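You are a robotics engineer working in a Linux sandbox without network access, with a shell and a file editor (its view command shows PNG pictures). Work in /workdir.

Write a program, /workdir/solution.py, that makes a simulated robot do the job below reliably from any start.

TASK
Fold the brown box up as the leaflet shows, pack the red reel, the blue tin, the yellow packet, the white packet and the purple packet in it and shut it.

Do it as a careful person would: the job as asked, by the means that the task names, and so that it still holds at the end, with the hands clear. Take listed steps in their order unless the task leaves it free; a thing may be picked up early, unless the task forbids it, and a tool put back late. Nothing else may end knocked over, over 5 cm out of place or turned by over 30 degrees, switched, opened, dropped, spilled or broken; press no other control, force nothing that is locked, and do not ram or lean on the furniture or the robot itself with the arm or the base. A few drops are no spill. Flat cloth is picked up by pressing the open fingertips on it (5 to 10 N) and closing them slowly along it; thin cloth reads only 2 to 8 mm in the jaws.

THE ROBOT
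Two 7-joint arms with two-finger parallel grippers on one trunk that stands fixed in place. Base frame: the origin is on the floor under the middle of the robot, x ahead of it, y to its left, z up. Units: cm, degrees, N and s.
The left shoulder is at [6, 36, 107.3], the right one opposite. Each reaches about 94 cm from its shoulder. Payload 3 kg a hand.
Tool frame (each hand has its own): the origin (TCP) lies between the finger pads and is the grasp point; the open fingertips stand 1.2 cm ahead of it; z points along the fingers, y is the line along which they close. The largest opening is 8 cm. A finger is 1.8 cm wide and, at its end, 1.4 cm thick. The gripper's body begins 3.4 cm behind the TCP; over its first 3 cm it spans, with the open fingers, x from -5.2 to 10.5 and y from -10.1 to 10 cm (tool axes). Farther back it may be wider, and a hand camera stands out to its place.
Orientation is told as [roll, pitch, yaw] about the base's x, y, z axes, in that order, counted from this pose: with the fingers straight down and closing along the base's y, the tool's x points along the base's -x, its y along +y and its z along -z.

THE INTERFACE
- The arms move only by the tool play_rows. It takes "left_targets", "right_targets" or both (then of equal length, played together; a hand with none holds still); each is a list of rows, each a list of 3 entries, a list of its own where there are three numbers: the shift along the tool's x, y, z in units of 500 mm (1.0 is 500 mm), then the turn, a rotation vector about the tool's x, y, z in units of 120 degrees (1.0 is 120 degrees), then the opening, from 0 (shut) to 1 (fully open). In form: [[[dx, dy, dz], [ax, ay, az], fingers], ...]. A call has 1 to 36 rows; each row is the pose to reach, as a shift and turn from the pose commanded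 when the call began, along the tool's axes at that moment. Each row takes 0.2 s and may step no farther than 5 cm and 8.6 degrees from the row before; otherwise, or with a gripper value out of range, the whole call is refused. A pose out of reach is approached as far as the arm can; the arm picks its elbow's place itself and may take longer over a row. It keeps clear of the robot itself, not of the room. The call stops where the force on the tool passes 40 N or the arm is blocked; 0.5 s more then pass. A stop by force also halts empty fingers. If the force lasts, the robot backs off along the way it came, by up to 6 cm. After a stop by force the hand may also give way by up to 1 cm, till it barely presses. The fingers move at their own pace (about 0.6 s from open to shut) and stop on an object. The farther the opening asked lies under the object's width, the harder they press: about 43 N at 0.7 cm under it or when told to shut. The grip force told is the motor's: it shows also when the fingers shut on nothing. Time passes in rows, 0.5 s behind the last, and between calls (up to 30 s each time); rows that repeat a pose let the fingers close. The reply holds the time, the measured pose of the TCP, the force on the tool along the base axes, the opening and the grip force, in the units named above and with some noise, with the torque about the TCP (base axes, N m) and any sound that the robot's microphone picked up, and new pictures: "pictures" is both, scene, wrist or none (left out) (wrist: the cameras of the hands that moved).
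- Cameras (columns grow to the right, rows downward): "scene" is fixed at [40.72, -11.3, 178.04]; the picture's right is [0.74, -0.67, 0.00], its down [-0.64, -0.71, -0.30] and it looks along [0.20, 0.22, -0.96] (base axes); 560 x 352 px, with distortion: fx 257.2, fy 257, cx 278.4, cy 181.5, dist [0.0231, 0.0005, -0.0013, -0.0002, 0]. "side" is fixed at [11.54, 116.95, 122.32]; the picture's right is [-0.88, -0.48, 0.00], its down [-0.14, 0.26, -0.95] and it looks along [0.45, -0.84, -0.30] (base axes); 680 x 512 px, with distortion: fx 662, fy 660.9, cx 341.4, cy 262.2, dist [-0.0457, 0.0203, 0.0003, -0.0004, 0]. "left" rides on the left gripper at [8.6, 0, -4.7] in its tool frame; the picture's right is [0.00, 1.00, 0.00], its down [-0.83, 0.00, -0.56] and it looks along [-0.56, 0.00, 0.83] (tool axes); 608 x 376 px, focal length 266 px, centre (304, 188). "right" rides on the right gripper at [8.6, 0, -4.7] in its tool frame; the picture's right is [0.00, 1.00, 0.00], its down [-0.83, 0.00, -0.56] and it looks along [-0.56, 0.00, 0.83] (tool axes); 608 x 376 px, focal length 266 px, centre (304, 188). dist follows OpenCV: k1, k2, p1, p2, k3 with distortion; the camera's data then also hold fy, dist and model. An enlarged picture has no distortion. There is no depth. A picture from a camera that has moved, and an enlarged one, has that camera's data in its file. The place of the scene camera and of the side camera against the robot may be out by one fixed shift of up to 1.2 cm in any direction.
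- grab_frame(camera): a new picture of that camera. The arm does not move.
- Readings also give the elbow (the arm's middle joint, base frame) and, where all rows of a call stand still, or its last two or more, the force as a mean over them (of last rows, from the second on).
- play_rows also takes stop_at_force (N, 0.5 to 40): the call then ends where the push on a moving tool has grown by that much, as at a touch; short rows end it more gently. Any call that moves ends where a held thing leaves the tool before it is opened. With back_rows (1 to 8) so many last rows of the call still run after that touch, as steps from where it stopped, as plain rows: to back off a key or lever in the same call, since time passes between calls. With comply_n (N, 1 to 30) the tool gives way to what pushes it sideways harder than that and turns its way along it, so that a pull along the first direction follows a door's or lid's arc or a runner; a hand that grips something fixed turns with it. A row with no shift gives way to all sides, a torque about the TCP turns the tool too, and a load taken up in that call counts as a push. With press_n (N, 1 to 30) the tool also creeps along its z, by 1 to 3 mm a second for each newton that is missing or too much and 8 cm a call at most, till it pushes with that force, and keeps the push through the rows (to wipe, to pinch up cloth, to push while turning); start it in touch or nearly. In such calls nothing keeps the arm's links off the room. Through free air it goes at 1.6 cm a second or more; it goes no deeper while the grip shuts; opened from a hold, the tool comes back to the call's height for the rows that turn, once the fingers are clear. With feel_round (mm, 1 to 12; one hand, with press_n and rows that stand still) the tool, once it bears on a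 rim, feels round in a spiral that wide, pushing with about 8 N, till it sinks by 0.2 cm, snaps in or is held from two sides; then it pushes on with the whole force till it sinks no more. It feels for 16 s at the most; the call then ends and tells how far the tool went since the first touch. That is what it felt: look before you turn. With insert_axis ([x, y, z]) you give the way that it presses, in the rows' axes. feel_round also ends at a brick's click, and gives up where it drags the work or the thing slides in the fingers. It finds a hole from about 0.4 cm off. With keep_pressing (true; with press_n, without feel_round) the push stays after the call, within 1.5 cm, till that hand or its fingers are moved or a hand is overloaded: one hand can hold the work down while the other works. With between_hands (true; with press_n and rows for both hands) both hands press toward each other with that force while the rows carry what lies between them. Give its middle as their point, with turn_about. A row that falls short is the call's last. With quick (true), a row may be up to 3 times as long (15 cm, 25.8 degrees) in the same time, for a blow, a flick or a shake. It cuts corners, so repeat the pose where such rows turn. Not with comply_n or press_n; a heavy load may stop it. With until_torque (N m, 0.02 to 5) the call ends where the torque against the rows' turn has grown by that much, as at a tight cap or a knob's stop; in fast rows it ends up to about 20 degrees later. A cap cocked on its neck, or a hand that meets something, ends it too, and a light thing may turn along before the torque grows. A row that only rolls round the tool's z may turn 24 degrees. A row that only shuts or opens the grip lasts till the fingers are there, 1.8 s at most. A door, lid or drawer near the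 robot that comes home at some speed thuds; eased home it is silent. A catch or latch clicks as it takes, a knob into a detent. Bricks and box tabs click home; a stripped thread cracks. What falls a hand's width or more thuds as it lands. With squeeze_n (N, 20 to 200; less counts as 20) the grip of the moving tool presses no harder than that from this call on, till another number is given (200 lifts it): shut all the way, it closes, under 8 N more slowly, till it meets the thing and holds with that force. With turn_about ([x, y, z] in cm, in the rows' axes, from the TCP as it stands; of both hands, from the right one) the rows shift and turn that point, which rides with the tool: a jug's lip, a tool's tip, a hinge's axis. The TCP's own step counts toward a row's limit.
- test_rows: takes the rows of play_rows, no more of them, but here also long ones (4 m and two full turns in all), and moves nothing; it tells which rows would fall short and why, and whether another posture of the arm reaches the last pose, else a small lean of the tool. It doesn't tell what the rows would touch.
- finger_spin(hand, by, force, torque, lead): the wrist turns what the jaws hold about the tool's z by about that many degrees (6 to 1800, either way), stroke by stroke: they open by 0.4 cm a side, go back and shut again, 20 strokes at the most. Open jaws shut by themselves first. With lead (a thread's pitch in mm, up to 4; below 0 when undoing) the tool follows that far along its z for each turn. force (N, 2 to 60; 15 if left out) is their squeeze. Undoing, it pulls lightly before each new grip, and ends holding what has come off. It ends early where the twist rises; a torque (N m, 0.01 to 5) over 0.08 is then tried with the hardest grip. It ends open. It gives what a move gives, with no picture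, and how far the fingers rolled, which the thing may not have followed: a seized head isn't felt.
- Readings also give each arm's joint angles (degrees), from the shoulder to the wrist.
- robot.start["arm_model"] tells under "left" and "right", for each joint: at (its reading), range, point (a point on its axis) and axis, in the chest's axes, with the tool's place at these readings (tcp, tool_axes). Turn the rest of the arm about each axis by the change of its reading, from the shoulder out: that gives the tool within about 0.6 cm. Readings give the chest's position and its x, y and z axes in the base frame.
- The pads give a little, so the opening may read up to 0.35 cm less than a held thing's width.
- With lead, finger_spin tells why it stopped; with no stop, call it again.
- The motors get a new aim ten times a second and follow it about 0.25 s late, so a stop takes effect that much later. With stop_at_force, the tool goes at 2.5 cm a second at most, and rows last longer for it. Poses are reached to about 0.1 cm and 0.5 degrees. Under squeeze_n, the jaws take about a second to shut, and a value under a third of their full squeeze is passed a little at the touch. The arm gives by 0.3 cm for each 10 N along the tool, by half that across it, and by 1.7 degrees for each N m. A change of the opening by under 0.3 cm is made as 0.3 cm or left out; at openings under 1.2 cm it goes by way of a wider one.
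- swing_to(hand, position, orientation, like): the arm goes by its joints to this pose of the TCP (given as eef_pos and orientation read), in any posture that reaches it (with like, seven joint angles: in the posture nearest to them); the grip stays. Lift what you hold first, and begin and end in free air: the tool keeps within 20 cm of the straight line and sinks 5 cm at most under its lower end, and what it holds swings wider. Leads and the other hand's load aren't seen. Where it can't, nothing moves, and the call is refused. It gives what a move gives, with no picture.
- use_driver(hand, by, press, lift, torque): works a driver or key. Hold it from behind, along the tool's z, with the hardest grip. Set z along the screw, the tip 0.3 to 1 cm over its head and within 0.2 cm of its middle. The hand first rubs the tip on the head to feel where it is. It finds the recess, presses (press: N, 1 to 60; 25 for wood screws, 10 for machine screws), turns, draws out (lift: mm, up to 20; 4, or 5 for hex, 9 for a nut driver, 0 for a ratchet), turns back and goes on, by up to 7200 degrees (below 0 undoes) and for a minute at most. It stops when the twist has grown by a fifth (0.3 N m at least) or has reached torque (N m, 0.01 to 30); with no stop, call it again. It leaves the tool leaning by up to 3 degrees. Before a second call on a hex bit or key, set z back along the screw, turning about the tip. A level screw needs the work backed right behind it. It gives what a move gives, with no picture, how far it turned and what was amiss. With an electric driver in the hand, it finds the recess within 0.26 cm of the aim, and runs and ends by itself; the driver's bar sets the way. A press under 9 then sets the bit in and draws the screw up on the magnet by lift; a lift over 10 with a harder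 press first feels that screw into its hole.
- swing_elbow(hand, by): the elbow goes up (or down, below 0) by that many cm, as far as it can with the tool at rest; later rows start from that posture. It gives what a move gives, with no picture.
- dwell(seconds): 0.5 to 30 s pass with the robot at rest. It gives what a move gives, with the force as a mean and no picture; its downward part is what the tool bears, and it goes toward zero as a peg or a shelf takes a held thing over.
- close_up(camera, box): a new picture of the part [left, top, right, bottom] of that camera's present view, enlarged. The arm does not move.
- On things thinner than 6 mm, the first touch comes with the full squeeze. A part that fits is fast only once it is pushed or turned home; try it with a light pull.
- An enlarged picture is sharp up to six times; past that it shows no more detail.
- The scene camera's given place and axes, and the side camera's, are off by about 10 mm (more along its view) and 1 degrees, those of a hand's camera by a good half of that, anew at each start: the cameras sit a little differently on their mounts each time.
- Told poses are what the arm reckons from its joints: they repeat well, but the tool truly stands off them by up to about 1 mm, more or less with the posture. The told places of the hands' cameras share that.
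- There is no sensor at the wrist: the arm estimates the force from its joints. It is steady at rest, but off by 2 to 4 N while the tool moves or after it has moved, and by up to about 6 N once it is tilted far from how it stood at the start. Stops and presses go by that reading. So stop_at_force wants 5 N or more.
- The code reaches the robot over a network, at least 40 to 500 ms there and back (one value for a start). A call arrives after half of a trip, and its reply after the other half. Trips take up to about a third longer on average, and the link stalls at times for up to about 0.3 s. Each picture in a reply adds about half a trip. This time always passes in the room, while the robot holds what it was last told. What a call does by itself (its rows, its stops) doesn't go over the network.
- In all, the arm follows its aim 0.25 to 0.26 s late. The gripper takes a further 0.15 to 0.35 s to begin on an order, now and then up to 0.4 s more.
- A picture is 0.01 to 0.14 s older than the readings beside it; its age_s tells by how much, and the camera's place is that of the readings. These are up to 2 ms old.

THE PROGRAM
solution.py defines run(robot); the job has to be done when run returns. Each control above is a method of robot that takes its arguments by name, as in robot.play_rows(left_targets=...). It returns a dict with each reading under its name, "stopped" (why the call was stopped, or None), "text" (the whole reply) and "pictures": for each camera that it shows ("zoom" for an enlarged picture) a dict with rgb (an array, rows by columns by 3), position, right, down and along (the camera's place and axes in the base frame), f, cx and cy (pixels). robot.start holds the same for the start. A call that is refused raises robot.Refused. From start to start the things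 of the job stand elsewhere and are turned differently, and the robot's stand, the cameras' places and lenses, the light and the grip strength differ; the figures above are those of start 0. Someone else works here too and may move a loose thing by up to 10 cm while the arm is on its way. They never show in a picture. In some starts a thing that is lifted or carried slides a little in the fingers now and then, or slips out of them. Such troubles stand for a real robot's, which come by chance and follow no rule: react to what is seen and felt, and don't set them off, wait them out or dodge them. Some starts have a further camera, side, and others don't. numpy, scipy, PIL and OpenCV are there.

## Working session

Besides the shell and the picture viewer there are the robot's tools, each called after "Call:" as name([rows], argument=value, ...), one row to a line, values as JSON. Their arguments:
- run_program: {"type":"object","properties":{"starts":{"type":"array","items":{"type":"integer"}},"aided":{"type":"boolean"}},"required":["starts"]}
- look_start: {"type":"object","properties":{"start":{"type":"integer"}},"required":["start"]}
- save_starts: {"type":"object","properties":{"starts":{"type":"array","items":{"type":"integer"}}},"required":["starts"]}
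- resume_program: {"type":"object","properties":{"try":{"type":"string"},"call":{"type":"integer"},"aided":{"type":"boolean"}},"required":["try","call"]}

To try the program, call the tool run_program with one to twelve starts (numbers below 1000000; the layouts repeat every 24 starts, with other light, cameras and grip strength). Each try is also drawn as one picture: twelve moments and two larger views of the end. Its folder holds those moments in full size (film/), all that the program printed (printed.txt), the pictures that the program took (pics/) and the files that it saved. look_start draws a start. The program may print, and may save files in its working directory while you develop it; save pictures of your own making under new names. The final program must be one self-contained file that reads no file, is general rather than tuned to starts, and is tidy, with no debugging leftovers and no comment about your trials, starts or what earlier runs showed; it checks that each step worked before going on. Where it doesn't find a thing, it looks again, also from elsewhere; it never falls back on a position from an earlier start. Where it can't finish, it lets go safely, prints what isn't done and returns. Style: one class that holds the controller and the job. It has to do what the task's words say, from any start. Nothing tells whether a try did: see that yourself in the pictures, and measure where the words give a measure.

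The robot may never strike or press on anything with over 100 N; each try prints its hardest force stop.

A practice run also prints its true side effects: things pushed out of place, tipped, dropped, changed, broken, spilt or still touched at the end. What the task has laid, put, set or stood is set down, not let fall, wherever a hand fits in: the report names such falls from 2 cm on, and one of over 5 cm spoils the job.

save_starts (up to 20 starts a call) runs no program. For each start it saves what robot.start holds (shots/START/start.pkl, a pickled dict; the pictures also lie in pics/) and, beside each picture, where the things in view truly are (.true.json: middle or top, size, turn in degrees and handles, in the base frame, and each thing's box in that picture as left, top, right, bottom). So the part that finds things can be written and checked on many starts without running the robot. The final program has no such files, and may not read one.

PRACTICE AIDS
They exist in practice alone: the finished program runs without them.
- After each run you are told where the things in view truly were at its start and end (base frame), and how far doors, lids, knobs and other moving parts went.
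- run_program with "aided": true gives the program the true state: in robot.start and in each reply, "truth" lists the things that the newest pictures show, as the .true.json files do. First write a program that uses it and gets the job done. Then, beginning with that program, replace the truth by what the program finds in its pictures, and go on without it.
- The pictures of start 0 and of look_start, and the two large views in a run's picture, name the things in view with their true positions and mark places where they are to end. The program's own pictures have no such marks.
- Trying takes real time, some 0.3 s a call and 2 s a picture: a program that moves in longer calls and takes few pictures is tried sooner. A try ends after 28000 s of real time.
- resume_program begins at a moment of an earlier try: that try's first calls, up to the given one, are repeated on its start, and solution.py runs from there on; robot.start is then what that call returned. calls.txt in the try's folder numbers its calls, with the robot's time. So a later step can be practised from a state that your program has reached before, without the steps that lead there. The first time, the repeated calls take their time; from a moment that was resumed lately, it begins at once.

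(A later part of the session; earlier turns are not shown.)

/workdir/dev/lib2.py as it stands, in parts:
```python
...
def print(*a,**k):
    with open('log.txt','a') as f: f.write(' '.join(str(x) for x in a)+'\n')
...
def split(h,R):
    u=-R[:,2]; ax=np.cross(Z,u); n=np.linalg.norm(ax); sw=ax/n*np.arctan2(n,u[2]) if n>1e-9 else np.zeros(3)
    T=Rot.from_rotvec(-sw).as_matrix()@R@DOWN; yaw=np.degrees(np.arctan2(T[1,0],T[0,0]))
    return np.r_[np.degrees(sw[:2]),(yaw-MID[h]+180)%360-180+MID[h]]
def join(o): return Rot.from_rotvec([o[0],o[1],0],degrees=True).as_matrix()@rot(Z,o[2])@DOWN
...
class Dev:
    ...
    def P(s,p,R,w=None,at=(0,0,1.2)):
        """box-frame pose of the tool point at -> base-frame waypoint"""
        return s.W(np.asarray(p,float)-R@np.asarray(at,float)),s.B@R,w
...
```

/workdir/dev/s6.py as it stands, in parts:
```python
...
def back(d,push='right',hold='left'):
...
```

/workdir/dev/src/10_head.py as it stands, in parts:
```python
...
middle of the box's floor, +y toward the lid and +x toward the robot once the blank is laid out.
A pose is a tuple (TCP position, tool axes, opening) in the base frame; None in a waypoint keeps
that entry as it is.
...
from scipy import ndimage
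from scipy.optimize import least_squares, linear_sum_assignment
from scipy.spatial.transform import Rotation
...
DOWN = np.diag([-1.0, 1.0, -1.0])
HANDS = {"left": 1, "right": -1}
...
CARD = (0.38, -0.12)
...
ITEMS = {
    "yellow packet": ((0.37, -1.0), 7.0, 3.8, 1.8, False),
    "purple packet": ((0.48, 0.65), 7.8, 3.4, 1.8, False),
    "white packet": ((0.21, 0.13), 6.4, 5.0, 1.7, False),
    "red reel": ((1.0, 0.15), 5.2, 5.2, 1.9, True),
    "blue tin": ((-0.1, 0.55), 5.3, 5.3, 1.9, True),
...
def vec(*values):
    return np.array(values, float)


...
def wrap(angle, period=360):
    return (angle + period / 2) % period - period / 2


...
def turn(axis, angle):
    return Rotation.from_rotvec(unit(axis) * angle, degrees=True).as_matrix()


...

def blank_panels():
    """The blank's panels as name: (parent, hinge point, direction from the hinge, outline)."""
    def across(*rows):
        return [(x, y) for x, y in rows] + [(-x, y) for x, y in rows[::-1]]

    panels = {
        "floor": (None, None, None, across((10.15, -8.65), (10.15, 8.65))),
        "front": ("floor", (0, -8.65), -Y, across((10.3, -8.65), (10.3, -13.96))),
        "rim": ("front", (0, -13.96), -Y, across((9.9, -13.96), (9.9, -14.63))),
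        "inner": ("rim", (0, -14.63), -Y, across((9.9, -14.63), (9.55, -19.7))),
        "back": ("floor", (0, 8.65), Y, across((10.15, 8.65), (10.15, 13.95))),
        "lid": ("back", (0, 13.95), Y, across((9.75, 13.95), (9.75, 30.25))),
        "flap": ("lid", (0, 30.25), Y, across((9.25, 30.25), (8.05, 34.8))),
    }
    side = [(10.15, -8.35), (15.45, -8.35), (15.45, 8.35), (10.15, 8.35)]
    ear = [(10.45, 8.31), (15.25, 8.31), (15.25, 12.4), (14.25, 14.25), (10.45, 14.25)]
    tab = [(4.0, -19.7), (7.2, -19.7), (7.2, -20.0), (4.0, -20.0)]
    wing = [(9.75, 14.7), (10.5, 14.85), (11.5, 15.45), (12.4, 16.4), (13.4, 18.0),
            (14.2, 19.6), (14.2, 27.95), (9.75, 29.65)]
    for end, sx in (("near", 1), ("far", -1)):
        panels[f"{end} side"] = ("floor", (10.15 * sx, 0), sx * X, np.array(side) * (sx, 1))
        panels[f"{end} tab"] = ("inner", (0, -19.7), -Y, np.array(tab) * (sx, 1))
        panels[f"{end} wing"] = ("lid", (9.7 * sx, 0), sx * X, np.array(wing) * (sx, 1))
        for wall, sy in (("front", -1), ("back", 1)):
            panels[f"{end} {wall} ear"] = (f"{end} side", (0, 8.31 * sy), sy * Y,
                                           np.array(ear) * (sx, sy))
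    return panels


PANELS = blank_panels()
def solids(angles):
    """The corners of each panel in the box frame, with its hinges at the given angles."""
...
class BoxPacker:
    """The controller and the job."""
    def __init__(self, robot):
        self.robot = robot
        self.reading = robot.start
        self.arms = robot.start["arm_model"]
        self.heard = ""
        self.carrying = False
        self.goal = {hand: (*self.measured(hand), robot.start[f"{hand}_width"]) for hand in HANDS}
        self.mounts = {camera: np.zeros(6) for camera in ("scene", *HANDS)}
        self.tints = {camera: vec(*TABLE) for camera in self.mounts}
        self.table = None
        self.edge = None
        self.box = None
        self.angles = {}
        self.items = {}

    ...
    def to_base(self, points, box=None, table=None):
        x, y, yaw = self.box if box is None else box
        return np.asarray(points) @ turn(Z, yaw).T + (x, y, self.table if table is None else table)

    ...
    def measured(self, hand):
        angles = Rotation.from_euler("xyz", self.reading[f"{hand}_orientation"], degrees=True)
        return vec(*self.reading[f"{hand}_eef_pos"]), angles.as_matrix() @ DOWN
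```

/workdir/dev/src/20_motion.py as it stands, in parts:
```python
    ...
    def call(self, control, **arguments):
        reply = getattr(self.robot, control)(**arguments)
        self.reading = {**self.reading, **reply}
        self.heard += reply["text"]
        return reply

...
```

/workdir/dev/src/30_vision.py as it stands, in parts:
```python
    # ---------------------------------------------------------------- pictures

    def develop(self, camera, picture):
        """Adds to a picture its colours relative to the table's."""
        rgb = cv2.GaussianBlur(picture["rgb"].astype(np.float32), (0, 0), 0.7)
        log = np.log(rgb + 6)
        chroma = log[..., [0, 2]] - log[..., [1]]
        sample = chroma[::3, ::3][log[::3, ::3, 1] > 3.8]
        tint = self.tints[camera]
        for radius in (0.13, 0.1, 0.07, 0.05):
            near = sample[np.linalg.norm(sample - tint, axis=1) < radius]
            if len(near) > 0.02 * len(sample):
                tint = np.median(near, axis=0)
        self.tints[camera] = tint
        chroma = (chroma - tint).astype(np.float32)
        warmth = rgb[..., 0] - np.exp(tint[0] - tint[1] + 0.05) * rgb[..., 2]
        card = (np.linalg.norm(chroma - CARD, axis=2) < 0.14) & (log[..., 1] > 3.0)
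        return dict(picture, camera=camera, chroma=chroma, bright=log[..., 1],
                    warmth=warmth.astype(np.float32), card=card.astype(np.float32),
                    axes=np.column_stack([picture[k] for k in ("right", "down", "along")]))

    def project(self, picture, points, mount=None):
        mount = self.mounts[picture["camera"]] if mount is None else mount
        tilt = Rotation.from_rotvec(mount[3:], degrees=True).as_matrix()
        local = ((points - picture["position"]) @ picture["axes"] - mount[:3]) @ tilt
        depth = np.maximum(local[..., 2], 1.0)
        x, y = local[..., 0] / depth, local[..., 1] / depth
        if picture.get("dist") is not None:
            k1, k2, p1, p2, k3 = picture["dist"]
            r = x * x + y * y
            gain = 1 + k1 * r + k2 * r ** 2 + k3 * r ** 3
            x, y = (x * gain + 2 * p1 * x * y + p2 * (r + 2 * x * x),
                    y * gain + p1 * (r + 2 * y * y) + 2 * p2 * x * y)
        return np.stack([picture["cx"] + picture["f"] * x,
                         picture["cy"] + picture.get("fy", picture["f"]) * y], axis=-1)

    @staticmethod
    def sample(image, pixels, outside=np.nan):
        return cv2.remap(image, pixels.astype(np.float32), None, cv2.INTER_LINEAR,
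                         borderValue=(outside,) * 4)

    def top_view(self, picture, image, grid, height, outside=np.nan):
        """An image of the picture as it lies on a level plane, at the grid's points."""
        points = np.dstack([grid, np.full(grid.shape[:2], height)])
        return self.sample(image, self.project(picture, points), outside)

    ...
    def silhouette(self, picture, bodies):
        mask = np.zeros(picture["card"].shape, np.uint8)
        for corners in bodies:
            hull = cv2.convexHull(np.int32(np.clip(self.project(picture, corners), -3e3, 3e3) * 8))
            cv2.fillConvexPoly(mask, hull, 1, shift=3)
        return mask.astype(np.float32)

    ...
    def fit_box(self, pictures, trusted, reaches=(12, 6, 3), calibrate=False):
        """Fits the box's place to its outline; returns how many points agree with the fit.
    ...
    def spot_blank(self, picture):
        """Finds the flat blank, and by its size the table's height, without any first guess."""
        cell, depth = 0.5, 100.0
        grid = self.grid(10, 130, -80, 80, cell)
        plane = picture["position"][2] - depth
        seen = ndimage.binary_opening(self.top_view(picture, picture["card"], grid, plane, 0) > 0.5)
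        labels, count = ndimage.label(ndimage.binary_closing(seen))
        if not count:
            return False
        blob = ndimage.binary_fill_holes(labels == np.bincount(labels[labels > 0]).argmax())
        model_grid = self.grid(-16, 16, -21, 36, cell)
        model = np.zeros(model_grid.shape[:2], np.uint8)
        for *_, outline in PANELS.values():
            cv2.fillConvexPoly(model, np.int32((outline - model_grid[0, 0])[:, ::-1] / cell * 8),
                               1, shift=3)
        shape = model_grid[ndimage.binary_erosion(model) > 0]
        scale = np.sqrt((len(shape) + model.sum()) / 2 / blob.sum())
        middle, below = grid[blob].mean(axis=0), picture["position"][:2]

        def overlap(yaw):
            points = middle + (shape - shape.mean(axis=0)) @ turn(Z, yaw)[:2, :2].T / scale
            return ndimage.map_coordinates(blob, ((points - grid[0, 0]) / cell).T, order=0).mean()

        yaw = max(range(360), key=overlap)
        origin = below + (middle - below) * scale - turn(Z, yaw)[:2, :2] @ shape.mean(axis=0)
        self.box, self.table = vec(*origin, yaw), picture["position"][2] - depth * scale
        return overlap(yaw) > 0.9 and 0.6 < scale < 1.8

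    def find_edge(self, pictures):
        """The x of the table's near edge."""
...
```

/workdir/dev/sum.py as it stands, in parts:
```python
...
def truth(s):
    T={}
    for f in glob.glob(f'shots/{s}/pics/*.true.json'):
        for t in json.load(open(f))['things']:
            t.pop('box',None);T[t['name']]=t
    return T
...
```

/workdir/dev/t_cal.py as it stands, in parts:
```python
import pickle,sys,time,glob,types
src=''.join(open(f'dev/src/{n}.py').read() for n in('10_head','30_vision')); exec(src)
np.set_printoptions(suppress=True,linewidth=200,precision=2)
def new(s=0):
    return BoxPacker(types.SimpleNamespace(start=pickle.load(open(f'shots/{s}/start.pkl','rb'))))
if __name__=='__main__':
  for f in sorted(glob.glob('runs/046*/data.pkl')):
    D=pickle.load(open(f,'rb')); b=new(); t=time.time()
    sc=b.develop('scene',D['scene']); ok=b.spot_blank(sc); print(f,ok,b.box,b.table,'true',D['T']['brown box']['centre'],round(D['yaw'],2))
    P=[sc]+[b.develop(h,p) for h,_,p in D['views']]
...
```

```bash
cd /workdir; python3 - <<'E'
p='dev/src/30_vision.py'; s=open(p).read()
old=s[s.index('        card = (np.linalg.norm(chroma - CARD'):s.index('    def project(')]
new='''        card = (np.linalg.norm(chroma - CARD, axis=2) < 0.14) & (log[..., 1] > 3.0)
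        colours = [thing[0] for thing in ITEMS.values()] + [np.multiply(CARD, k) for k in (0, 0.5, 1)]
        kind = np.argmin([np.sum((chroma - colour) ** 2, axis=2) for colour in colours], axis=0)
        picture = dict(picture, camera=camera, chroma=chroma, kind=kind,
                       warmth=warmth.astype(np.float32), card=card.astype(np.float32),
                       axes=np.column_stack([picture[k] for k in ("right", "down", "along")]))
        picture["hidden"] = self.silhouette(picture, self.fingers(camera)) > 0
        picture["card"][picture["hidden"]] = np.nan
        return picture

    def fingers(self, camera):
        """The corners of the fingers that a camera has before it."""
        if camera not in HANDS:
            return []
        (position, axes), half = self.measured(camera), self.reading[f"{camera}_width"] / 2
        finger = np.array([(x, half + y, z) for x in (-1.3, 1.3)
                           for y, z in ((-0.4, 1.6), (1.7, 1.6), (3, -0.6), (3, -3), (-0.4, -3))])
        return [finger * (1, side, 1) @ axes.T + position for side in (1, -1)]

    def snap(self, *cameras):
        return [self.develop(camera, self.call("grab_frame", camera=camera)["pictures"][camera])
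                for camera in cameras]

'''
s=s.replace(old,new)
s=s.replace("from scipy.optimize import least_squares, linear_sum_assignment","from scipy.optimize import least_squares")
open(p,'w').write(s)
p='dev/src/10_head.py'; s=open(p).read()
s=s.replace("from scipy.optimize import least_squares, linear_sum_assignment","from scipy.optimize import least_squares")
open(p,'w').write(s)
E
cat > dev/src/35_items.py <<'E'

    # ---------------------------------------------------------------- finding the things

    @staticmethod
    def covers(name, place, points, grow=0):
        """Which of the points a thing covers when it lies at (x, y, yaw)."""
        _, length, width, _, is_round = ITEMS[name]
        local = np.abs((points - place[:2]) @ turn(Z, place[2])[:2, :2])
        if is_round:
            return np.linalg.norm(local, axis=-1) < length / 2 + grow
        return (local[..., 0] < length / 2 + grow) & (local[..., 1] < width / 2 + grow)

    def likeness(self, name, pictures, grid, bottom):
        """How much each point of the grid looks like the thing, at its foot and at its top."""
        total, weights = 0, 1e-9
        for picture in pictures:
            kind = picture["kind"]
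            image = np.where(kind == list(ITEMS).index(name), 1.0, 0.45 * (kind < len(ITEMS)))
            image = np.where(picture["hidden"], np.nan, image).astype(np.float32)
            view = np.minimum(*(self.top_view(picture, image, grid, bottom + height)
                                for height in (0, ITEMS[name][3])))
            offset = np.dstack([grid, np.full(view.shape, bottom)]) - picture["position"]
            weight = np.isfinite(view) / np.sum(offset ** 2, axis=2)
            total, weights = total + weight * np.nan_to_num(view), weights + weight
        return (total / weights).astype(np.float32)

    def match(self, name, pictures, grid, allowed, bottom=0, step=15):
        """The thing's best place (x, y, yaw) on the allowed part of a grid, and its score."""
        cell = grid[1, 0, 0] - grid[0, 0, 0]
        reach = cell * np.ceil(5.5 / cell)
        around = self.grid(-reach, reach + cell / 2, -reach, reach + cell / 2, cell)
        likeness = cv2.GaussianBlur(self.likeness(name, pictures, grid, self.table + bottom),
                                    (0, 0), 0.3 / cell)
        best = (-1, None)
        for yaw in range(0, 1 if ITEMS[name][4] else 180, step):
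            inside = self.covers(name, (0, 0, yaw), around)
            ring = self.covers(name, (0, 0, yaw), around, 1) & ~inside
            score = allowed * cv2.filter2D(likeness, -1, inside / inside.sum() - ring / ring.sum())
            if score.max() > best[0]:
                best = score.max(), vec(*grid[np.unravel_index(score.argmax(), score.shape)], yaw)
        return best

    def find_items(self, names, pictures):
        """Looks for the named things all over the table, the surest ones first."""
        grid = self.grid()
        allowed = self.ground & (grid[..., 0] > self.edge)
        for name in set(self.items) - set(names):
            allowed &= ~self.covers(name, self.items[name], grid, 1)
        names = list(names)
        for name in names:
            self.items.pop(name, None)
        while names:
            found = {name: self.match(name, pictures, grid, allowed) for name in names}
            name = max(names, key=lambda n: found[n][0])
            if found[name][0] < 0.25:
                return
            self.items[name] = found[name][1]
            allowed &= ~self.covers(name, self.items[name], grid, 1)
            names.remove(name)

    def refine_item(self, name, pictures, radius=3, bottom=0):
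        """Measures a thing's place again, near where it was; tells whether it is there."""
        x, y, _ = self.items[name]
        grid = self.grid(x - radius - 6, x + radius + 6, y - radius - 6, y + radius + 6, 0.1)
        allowed = np.linalg.norm(grid - (x, y), axis=2) < radius
        score, place = self.match(name, pictures, grid, allowed, bottom, step=2)
        if score > 0.3:
            self.items[name] = place
        return score > 0.3

    def map_table(self, pictures):
        """Maps where the table's top is, and what stands on it or ends it at the back."""
        grid = self.grid()
        green = np.zeros(grid.shape[:2], bool)
        for picture in pictures:
            off = np.linalg.norm(self.top_view(picture, picture["chroma"], grid, self.table), axis=2)
            green |= ndimage.binary_opening(off < 0.1, iterations=3)
        top = (green | self.shadow([self.box], grid, 1.5)) & (grid[..., 0] > self.edge)
        top = cv2.morphologyEx(top.astype(np.uint8), cv2.MORPH_CLOSE, np.ones((37, 37))) > 0
        labels, _ = ndimage.label(top)
        self.ground = ndimage.binary_fill_holes(labels == np.bincount(labels[top]).argmax())
        span = self.ground[grid[:, 0, 0] < self.edge + 25].mean(axis=0) > 0.15
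        self.leaflet = ~self.ground & span & (grid[..., 0] > self.edge + 25)

    def shadow(self, boxes, grid, grow=0):
        """Which points of a grid lie under the box, at any of the given places."""
        cell, mask = grid[1, 0, 0] - grid[0, 0, 0], np.zeros(grid.shape[:2], np.uint8)
        for corners in solids(self.angles).values():
            for box in boxes:
                cells = (self.to_base(corners, box)[:, :2] - grid[0, 0])[:, ::-1] / cell
                cv2.fillConvexPoly(mask, cv2.convexHull(np.int32(cells * 8)), 1, shift=3)
        return ndimage.distance_transform_edt(mask == 0) * cell <= grow
E
cat > dev/t_items.py <<'E'
import pickle,sys,time,glob,types
sys.path.insert(0,'dev'); from sum import truth
src=''.join(open(f'dev/src/{n}.py').read() for n in('10_head','20_motion','30_vision','35_items')); exec(src)
np.set_printoptions(suppress=True,linewidth=200,precision=2)
def new(s=0):
    return BoxPacker(types.SimpleNamespace(start=pickle.load(open(f'shots/{s}/start.pkl','rb'))))
def setpose(b,h,p,R,w=8):
    b.reading=dict(b.reading); b.reading[h+'_eef_pos']=p; b.reading[h+'_orientation']=Rotation.from_matrix(R@DOWN).as_euler('xyz',degrees=True); b.reading[h+'_width']=w
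def report(b,T,sc={}):
    o=''
    for n in ITEMS:
        if n not in b.items: o+=f' {n[0]}:MISSING'; continue
        if n not in T: o+=f' {n[0]}:?'; continue
        e=b.items[n][:2]-T[n]['centre'][:2]; o+=f" {n[0]}:{np.linalg.norm(e):.1f}"+('' if ITEMS[n][4] else f"/{wrap(b.items[n][2]-T[n]['yaw'],180):.0f}")
    return o
if __name__=='__main__':
  ims=[]
  for f in sorted(glob.glob('runs/046*/data.pkl')):
    D=pickle.load(open(f,'rb')); b=new(); t=time.time()
    sc=b.develop('scene',D['scene']); ok=b.spot_blank(sc); P=[sc]
    for h,(p,R),pic in D['views']: setpose(b,h,p,R); P.append(b.develop(h,pic))
    n=b.fit_box(P,list(PANELS),(30,20,10,5,3,3),True); b.edge=b.find_edge(P[1:5]); b.map_table(P); t1=time.time()
    b.find_items(ITEMS,P); print(f,b.box,b.table,report(b,D['T']),round(t1-t,1),round(time.time()-t1,1))
    b.find_items(ITEMS,P[:1]); print('  scene only',report(b,D['T'])); t=time.time()
    for n in ITEMS: b.refine_item(n,P)
    print('  refined',report(b,D['T']),round(time.time()-t,1))
    ims.append((b.ground*120+b.leaflet*255)[::-2,::-2])
  for s in range(24):
    b=new(s); T=truth(s); sc=b.develop('scene',b.robot.start['pictures']['scene']); b.table=74; b.box=vec(*T['brown box']['centre'][:2],T['brown box']['yaw'])
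    b.edge=b.find_edge([sc]); b.map_table([sc]); b.find_items(ITEMS,[sc]); print(s,round(b.edge,1),report(b,T))
    ims.append((b.ground*120+b.leaflet*255)[::-2,::-2])
  cv2.imwrite('/tmp/g.png',np.vstack([np.hstack(ims[i:i+3]) for i in range(0,27,3)]).astype(np.uint8))
E
python3 dev/t_items.py
```

```text
runs/046_start22/data.pkl [ 67.56 -12.12 191.75] 73.99842928915882  y:0.2/-2 p:0.2/-2 w:0.2/5 r:0.3 b:0.4 1.4 4.8
  scene only  y:0.2/-2 p:0.1/-2 w:0.2/5 r:0.0 b:0.2
  refined  y:0.1/1 p:0.2/0 w:0.0/-1 r:0.2 b:0.4 0.9
runs/046_start4/data.pkl [ 64.22   3.24 160.87] 74.02657316817245  y:0.2/8 p:0.3/-5 w:0.2/7 r:0.1 b:0.5 1.3 5.7
  scene only  y:0.2/8 p:0.2/-5 w:0.3/7 r:0.4 b:0.0
  refined  y:0.1/2 p:0.3/-1 w:0.1/-1 r:0.1 b:0.4 0.8
runs/046_start9/data.pkl [ 66.59   3.19 153.05] 74.08430162488644  y:0.4/-4 p:0.1/7 w:0.7/-2 r:0.1 b:0.4 1.3 5.0
  scene only  y:MISSING p:0.1/-8 w:0.2/-2 r:0.1 b:0.3Traceback (most recent call last):
  File "/workdir/dev/t_items.py", line 25, in <module>
    for n in ITEMS: b.refine_item(n,P)
                    ~~~~~~~~~~~~~^^^^^
  File "<string>", line 582, in refine_item
KeyError: 'yellow packet'
```

```bash
cd /workdir; sed -i 's/    for n in ITEMS: b.refine_item(n,P)/    for n in b.items: b.refine_item(n,P)/' dev/t_items.py; python3 dev/t_items.py | tail -26; python3 - <<'E'
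import pickle,cv2
D=pickle.load(open('runs/046_start9/data.pkl','rb')); a=D['scene']['rgb']; cv2.imwrite('/tmp/s.png',cv2.resize(a[...,::-1],None,fx=1.5,fy=1.5))
E
```

```text
  scene only  y:MISSING p:0.1/-8 w:0.2/-2 r:0.1 b:0.3
  refined  y:MISSING p:0.1/1 w:0.6/3 r:0.1 b:0.4 0.6
0 47.5  y:2.4/4 p:3.0/-5 w:3.4/7 r:1.9 b:2.5
1 53.4  y:2.4/-6 p:2.7/1 w:2.5/11 r:2.3 b:2.1
2 47.1  y:1.9/7 p:MISSING w:1.7/0 r:MISSING b:MISSING
3 44.9  y:1.7/-4 p:0.8/6 w:66.4/-31 r:1.9 b:MISSING
4 44.9  y:1.0/8 p:1.8/-5 w:1.7/7 r:1.9 b:1.7
5 46.4  y:MISSING p:MISSING w:69.5/-44 r:2.1 b:2.4
6 46.6  y:1.7/5 p:1.0/6 w:1.1/0 r:1.2 b:1.4
7 46.0  y:MISSING p:0.7/-1 w:0.6/4 r:0.2 b:0.4
8 46.6  y:2.0/3 p:1.4/4 w:1.5/5 r:2.2 b:2.0
9 53.0  y:MISSING p:3.1/-8 w:3.0/-2 r:2.3 b:2.2
10 44.8  y:2.8/-6 p:2.5/7 w:2.2/0 r:3.0 b:3.0
11 46.2  y:1.0/4 p:1.9/9 w:1.5/-6 r:0.9 b:0.5
12 47.4  y:1.7/0 p:2.8/0 w:2.9/-2 r:2.1 b:1.8
13 44.9  y:1.0/-3 p:1.0/-2 w:1.5/-1 r:1.3 b:1.0
14 49.6  y:1.0/3 p:0.9/2 w:1.1/-1 r:1.1 b:1.5
15 46.3  y:1.2/-6 p:1.9/-11 w:120.1/62 r:MISSING b:1.0
16 47.4  y:4.1/2 p:2.4/-4 w:2.7/-5 r:4.6 b:4.9
17 45.0  y:0.9/-3 p:0.8/-7 w:0.6/5 r:0.6 b:0.8
18 46.0  y:0.7/8 p:1.3/7 w:53.3/-12 r:0.9 b:0.6
19 45.8  y:1.9/-3 p:1.2/5 w:1.2/3 r:1.8 b:1.5
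20 45.8  y:0.5/-5 p:MISSING w:0.7/2 r:0.4 b:0.7
21 48.3  y:MISSING p:2.2/3 w:2.4/5 r:1.9 b:1.4
22 49.4  y:3.3/-2 p:2.9/-2 w:2.5/5 r:3.3 b:2.6
23 43.6  y:2.1/5 p:1.8/-4 w:1.7/1 r:2.1 b:2.1
```

View /tmp/s.png

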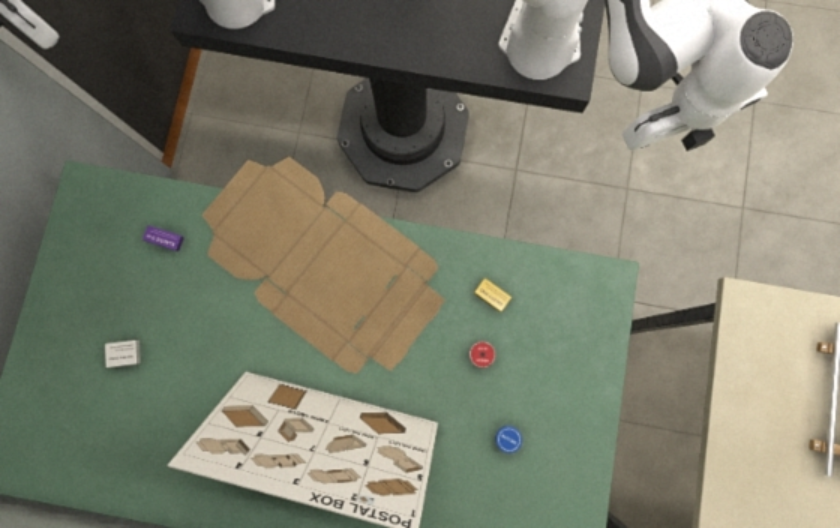

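```bash
cd /workdir; cat > dev/t_col.py <<'E'
exec(open('dev/t_items.py').read().split("if __name__")[0])
import json, matplotlib
E
python3 - <<'E'
exec(open('dev/t_items.py').read().split("if __name__")[0])
import json
tiles=[];cols={n:[] for n in ITEMS}
for s in range(24):
    b=new(s)
    for cam in('scene','left','right'):
        pic=b.develop(cam,b.robot.start['pictures'][cam])
        for t in json.load(open(f'shots/{s}/pics/000_{cam}.true.json'))['things']:
            if t['name'] in ITEMS and t.get('box'):
                l,u,r,d=t['box']; H,W=pic['kind'].shape
                if l<2 or u<2 or r>W-3 or d>H-3: continue
                w,h=r-l,d-u; c=pic['chroma'][u+h//4:d-h//4,l+w//4:r-w//4].reshape(-1,2)
                if len(c): cols[t['name']].append((cam[0],s,*np.median(c,0).round(2)))
                if cam!='scene' and len(tiles)<48:
                    m=max(w,h)//2+8; cx,cy=(l+r)//2,(u+d)//2
                    pal=np.array([(255,255,0),(160,0,200),(255,255,255),(255,0,0),(0,80,255),(0,90,0),(90,90,0),(150,100,50)],np.uint8)
                    f=lambda a:cv2.resize(cv2.getRectSubPix(np.ascontiguousarray(a),(2*m,2*m),(cx,cy)),(90,90))
                    tiles.append(np.hstack([f(pic['rgb']),f(pal[pic['kind']])]))
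for n,v in cols.items(): print(n,' '.join(f'{a}{b}({c:.2f},{d:.2f})' for a,b,c,d in v if np.hypot(c-ITEMS[n][0][0],d-ITEMS[n][0][1])>.25*np.hypot(*ITEMS[n][0])),len(v))
while len(tiles)%8: tiles.append(tiles[0]*0)
cv2.imwrite('/tmp/t.png',np.vstack([np.hstack(tiles[i:i+8]) for i in range(0,len(tiles),8)])[...,::-1])
E
```

```text
yellow packet s7(0.30,-0.16) l7(0.36,-0.68) s9(0.30,-0.22) s10(0.35,-0.71) s21(0.32,-0.34) 52
purple packet s2(0.23,0.16) s16(0.20,0.21) r22(0.22,0.10) 50
white packet  44
red reel s2(0.65,0.12) 51
blue tin s1(0.15,0.29) s2(0.03,0.36) l2(-0.20,0.68) l3(-0.28,0.71) s4(0.17,0.19) l4(-0.21,0.64) l6(-0.22,0.69) l7(-0.18,0.67) l10(-0.19,0.67) s13(0.03,0.48) l14(-0.21,0.67) l19(-0.21,0.70) s21(0.14,0.31) l22(-0.22,0.69) 48
```

View /tmp/t.png

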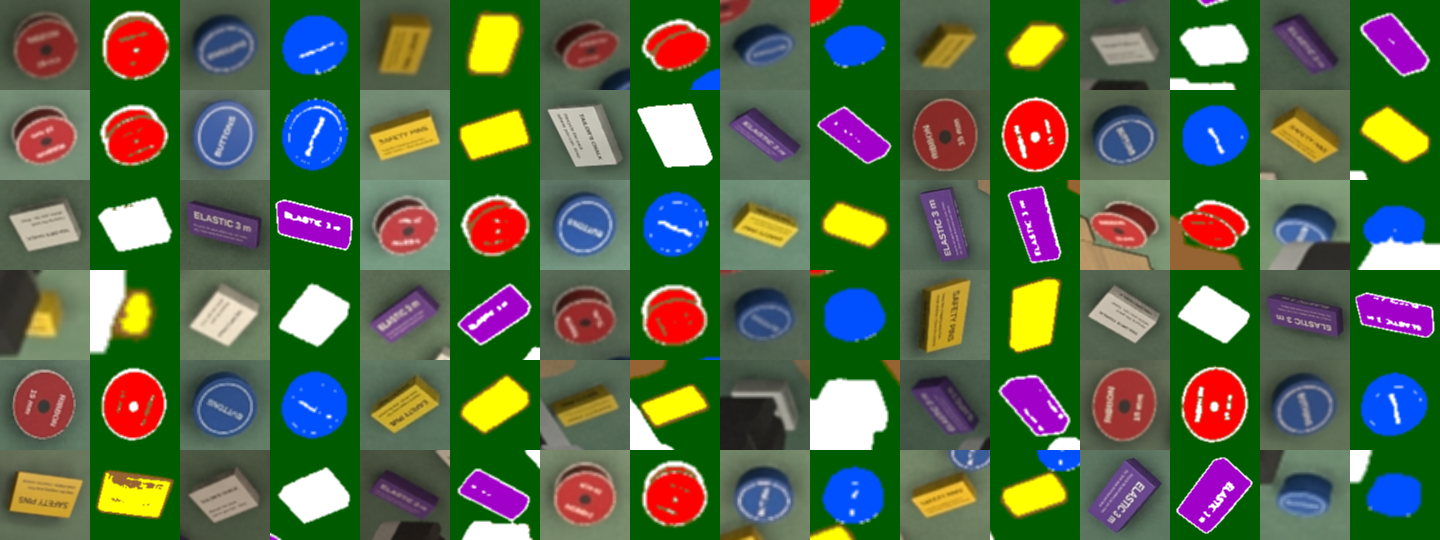

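```bash
cd /workdir; python3 - <<'E'
import cv2,numpy as np
a=cv2.imread('/tmp/g.png'); h=a.shape[0]//9
T=[a[i*h:(i+1)*h] for i in range(9)]
cv2.imwrite('/tmp/g2.png',cv2.resize(np.vstack([np.hstack(T[i:i+2]) for i in(0,2,4,6)]),None,fx=.6,fy=.6))
E
```

```text
(no output)
```

View /tmp/g2.png

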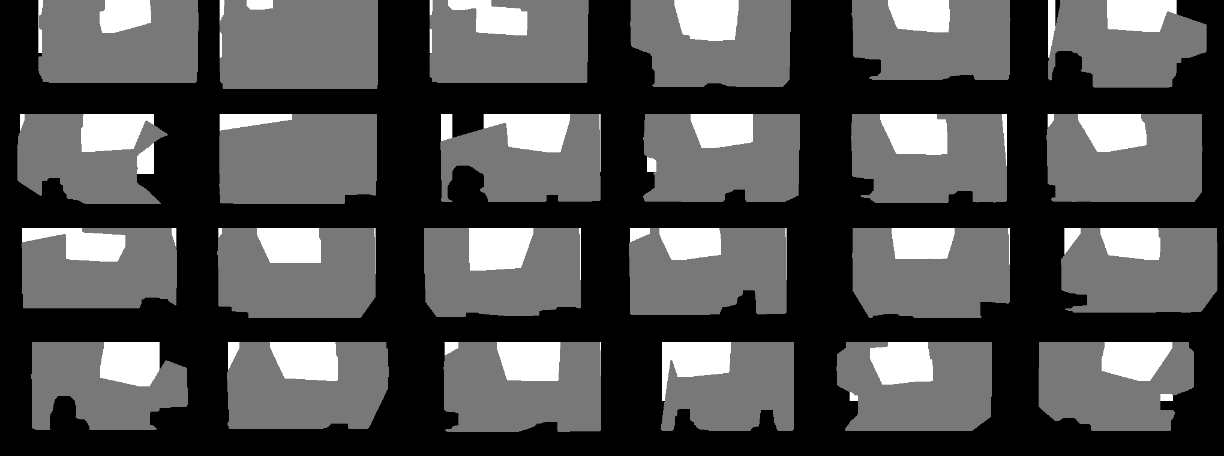

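```bash
cd /workdir; python3 - <<'E'
p='dev/src/35_items.py'; s=open(p).read()
old=s[s.index("        labels, _ = ndimage.label(top)"):s.index("    def shadow(")]
new='''        self.ground = largest(top)
        span = self.ground[grid[:, 0, 0] < self.edge + 25].mean(axis=0) > 0.15
        behind = ~self.ground & span & (grid[..., 0] > self.edge + 25)
        self.leaflet = largest(ndimage.binary_opening(behind, np.ones((25, 25))))

'''
s=s.replace(old,new).replace("and what stands on it or ends it at the back","and where the leaflet stands on it")
open(p,'w').write(s)
p='dev/src/10_head.py'; s=open(p).read()
s=s.replace('''def blank_panels():''','''def largest(mask):
    """The largest connected part of a mask."""
    labels, _ = ndimage.label(mask)
    return mask & (labels == np.bincount(labels[mask], minlength=1).argmax())


def blank_panels():''')
s=s.replace('''        self.edge = None
''','''        self.edge = None
        self.ground = None
        self.leaflet = None
''')
open(p,'w').write(s)
p='dev/src/30_vision.py'; s=open(p).read()
s=s.replace('''        labels, count = ndimage.label(ndimage.binary_closing(seen))
        if not count:
            return False
        blob = ndimage.binary_fill_holes(labels == np.bincount(labels[labels > 0]).argmax())
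''','''        blob = ndimage.binary_fill_holes(largest(ndimage.binary_closing(seen)))
        if not blob.any():
            return False
''')
open(p,'w').write(s)
E
sed -i 's/^  cv2.imwrite.*/  cv2.imwrite("\/tmp\/g2.png",cv2.resize(np.vstack([np.hstack(ims[i:i+6]) for i in range(0,24,6)]).astype(np.uint8),None,fx=.5,fy=.5))/' dev/t_items.py; python3 dev/t_items.py | head -3
```

```text
runs/046_start22/data.pkl [ 67.56 -12.12 191.75] 73.99842928915882  y:0.2/-2 p:0.2/-2 w:0.2/5 r:0.3 b:0.4 2.5 5.0
  scene only  y:0.2/-2 p:0.1/-2 w:0.2/5 r:0.0 b:0.2
  refined  y:0.1/1 p:0.2/0 w:0.0/-1 r:0.2 b:0.4 0.8
```

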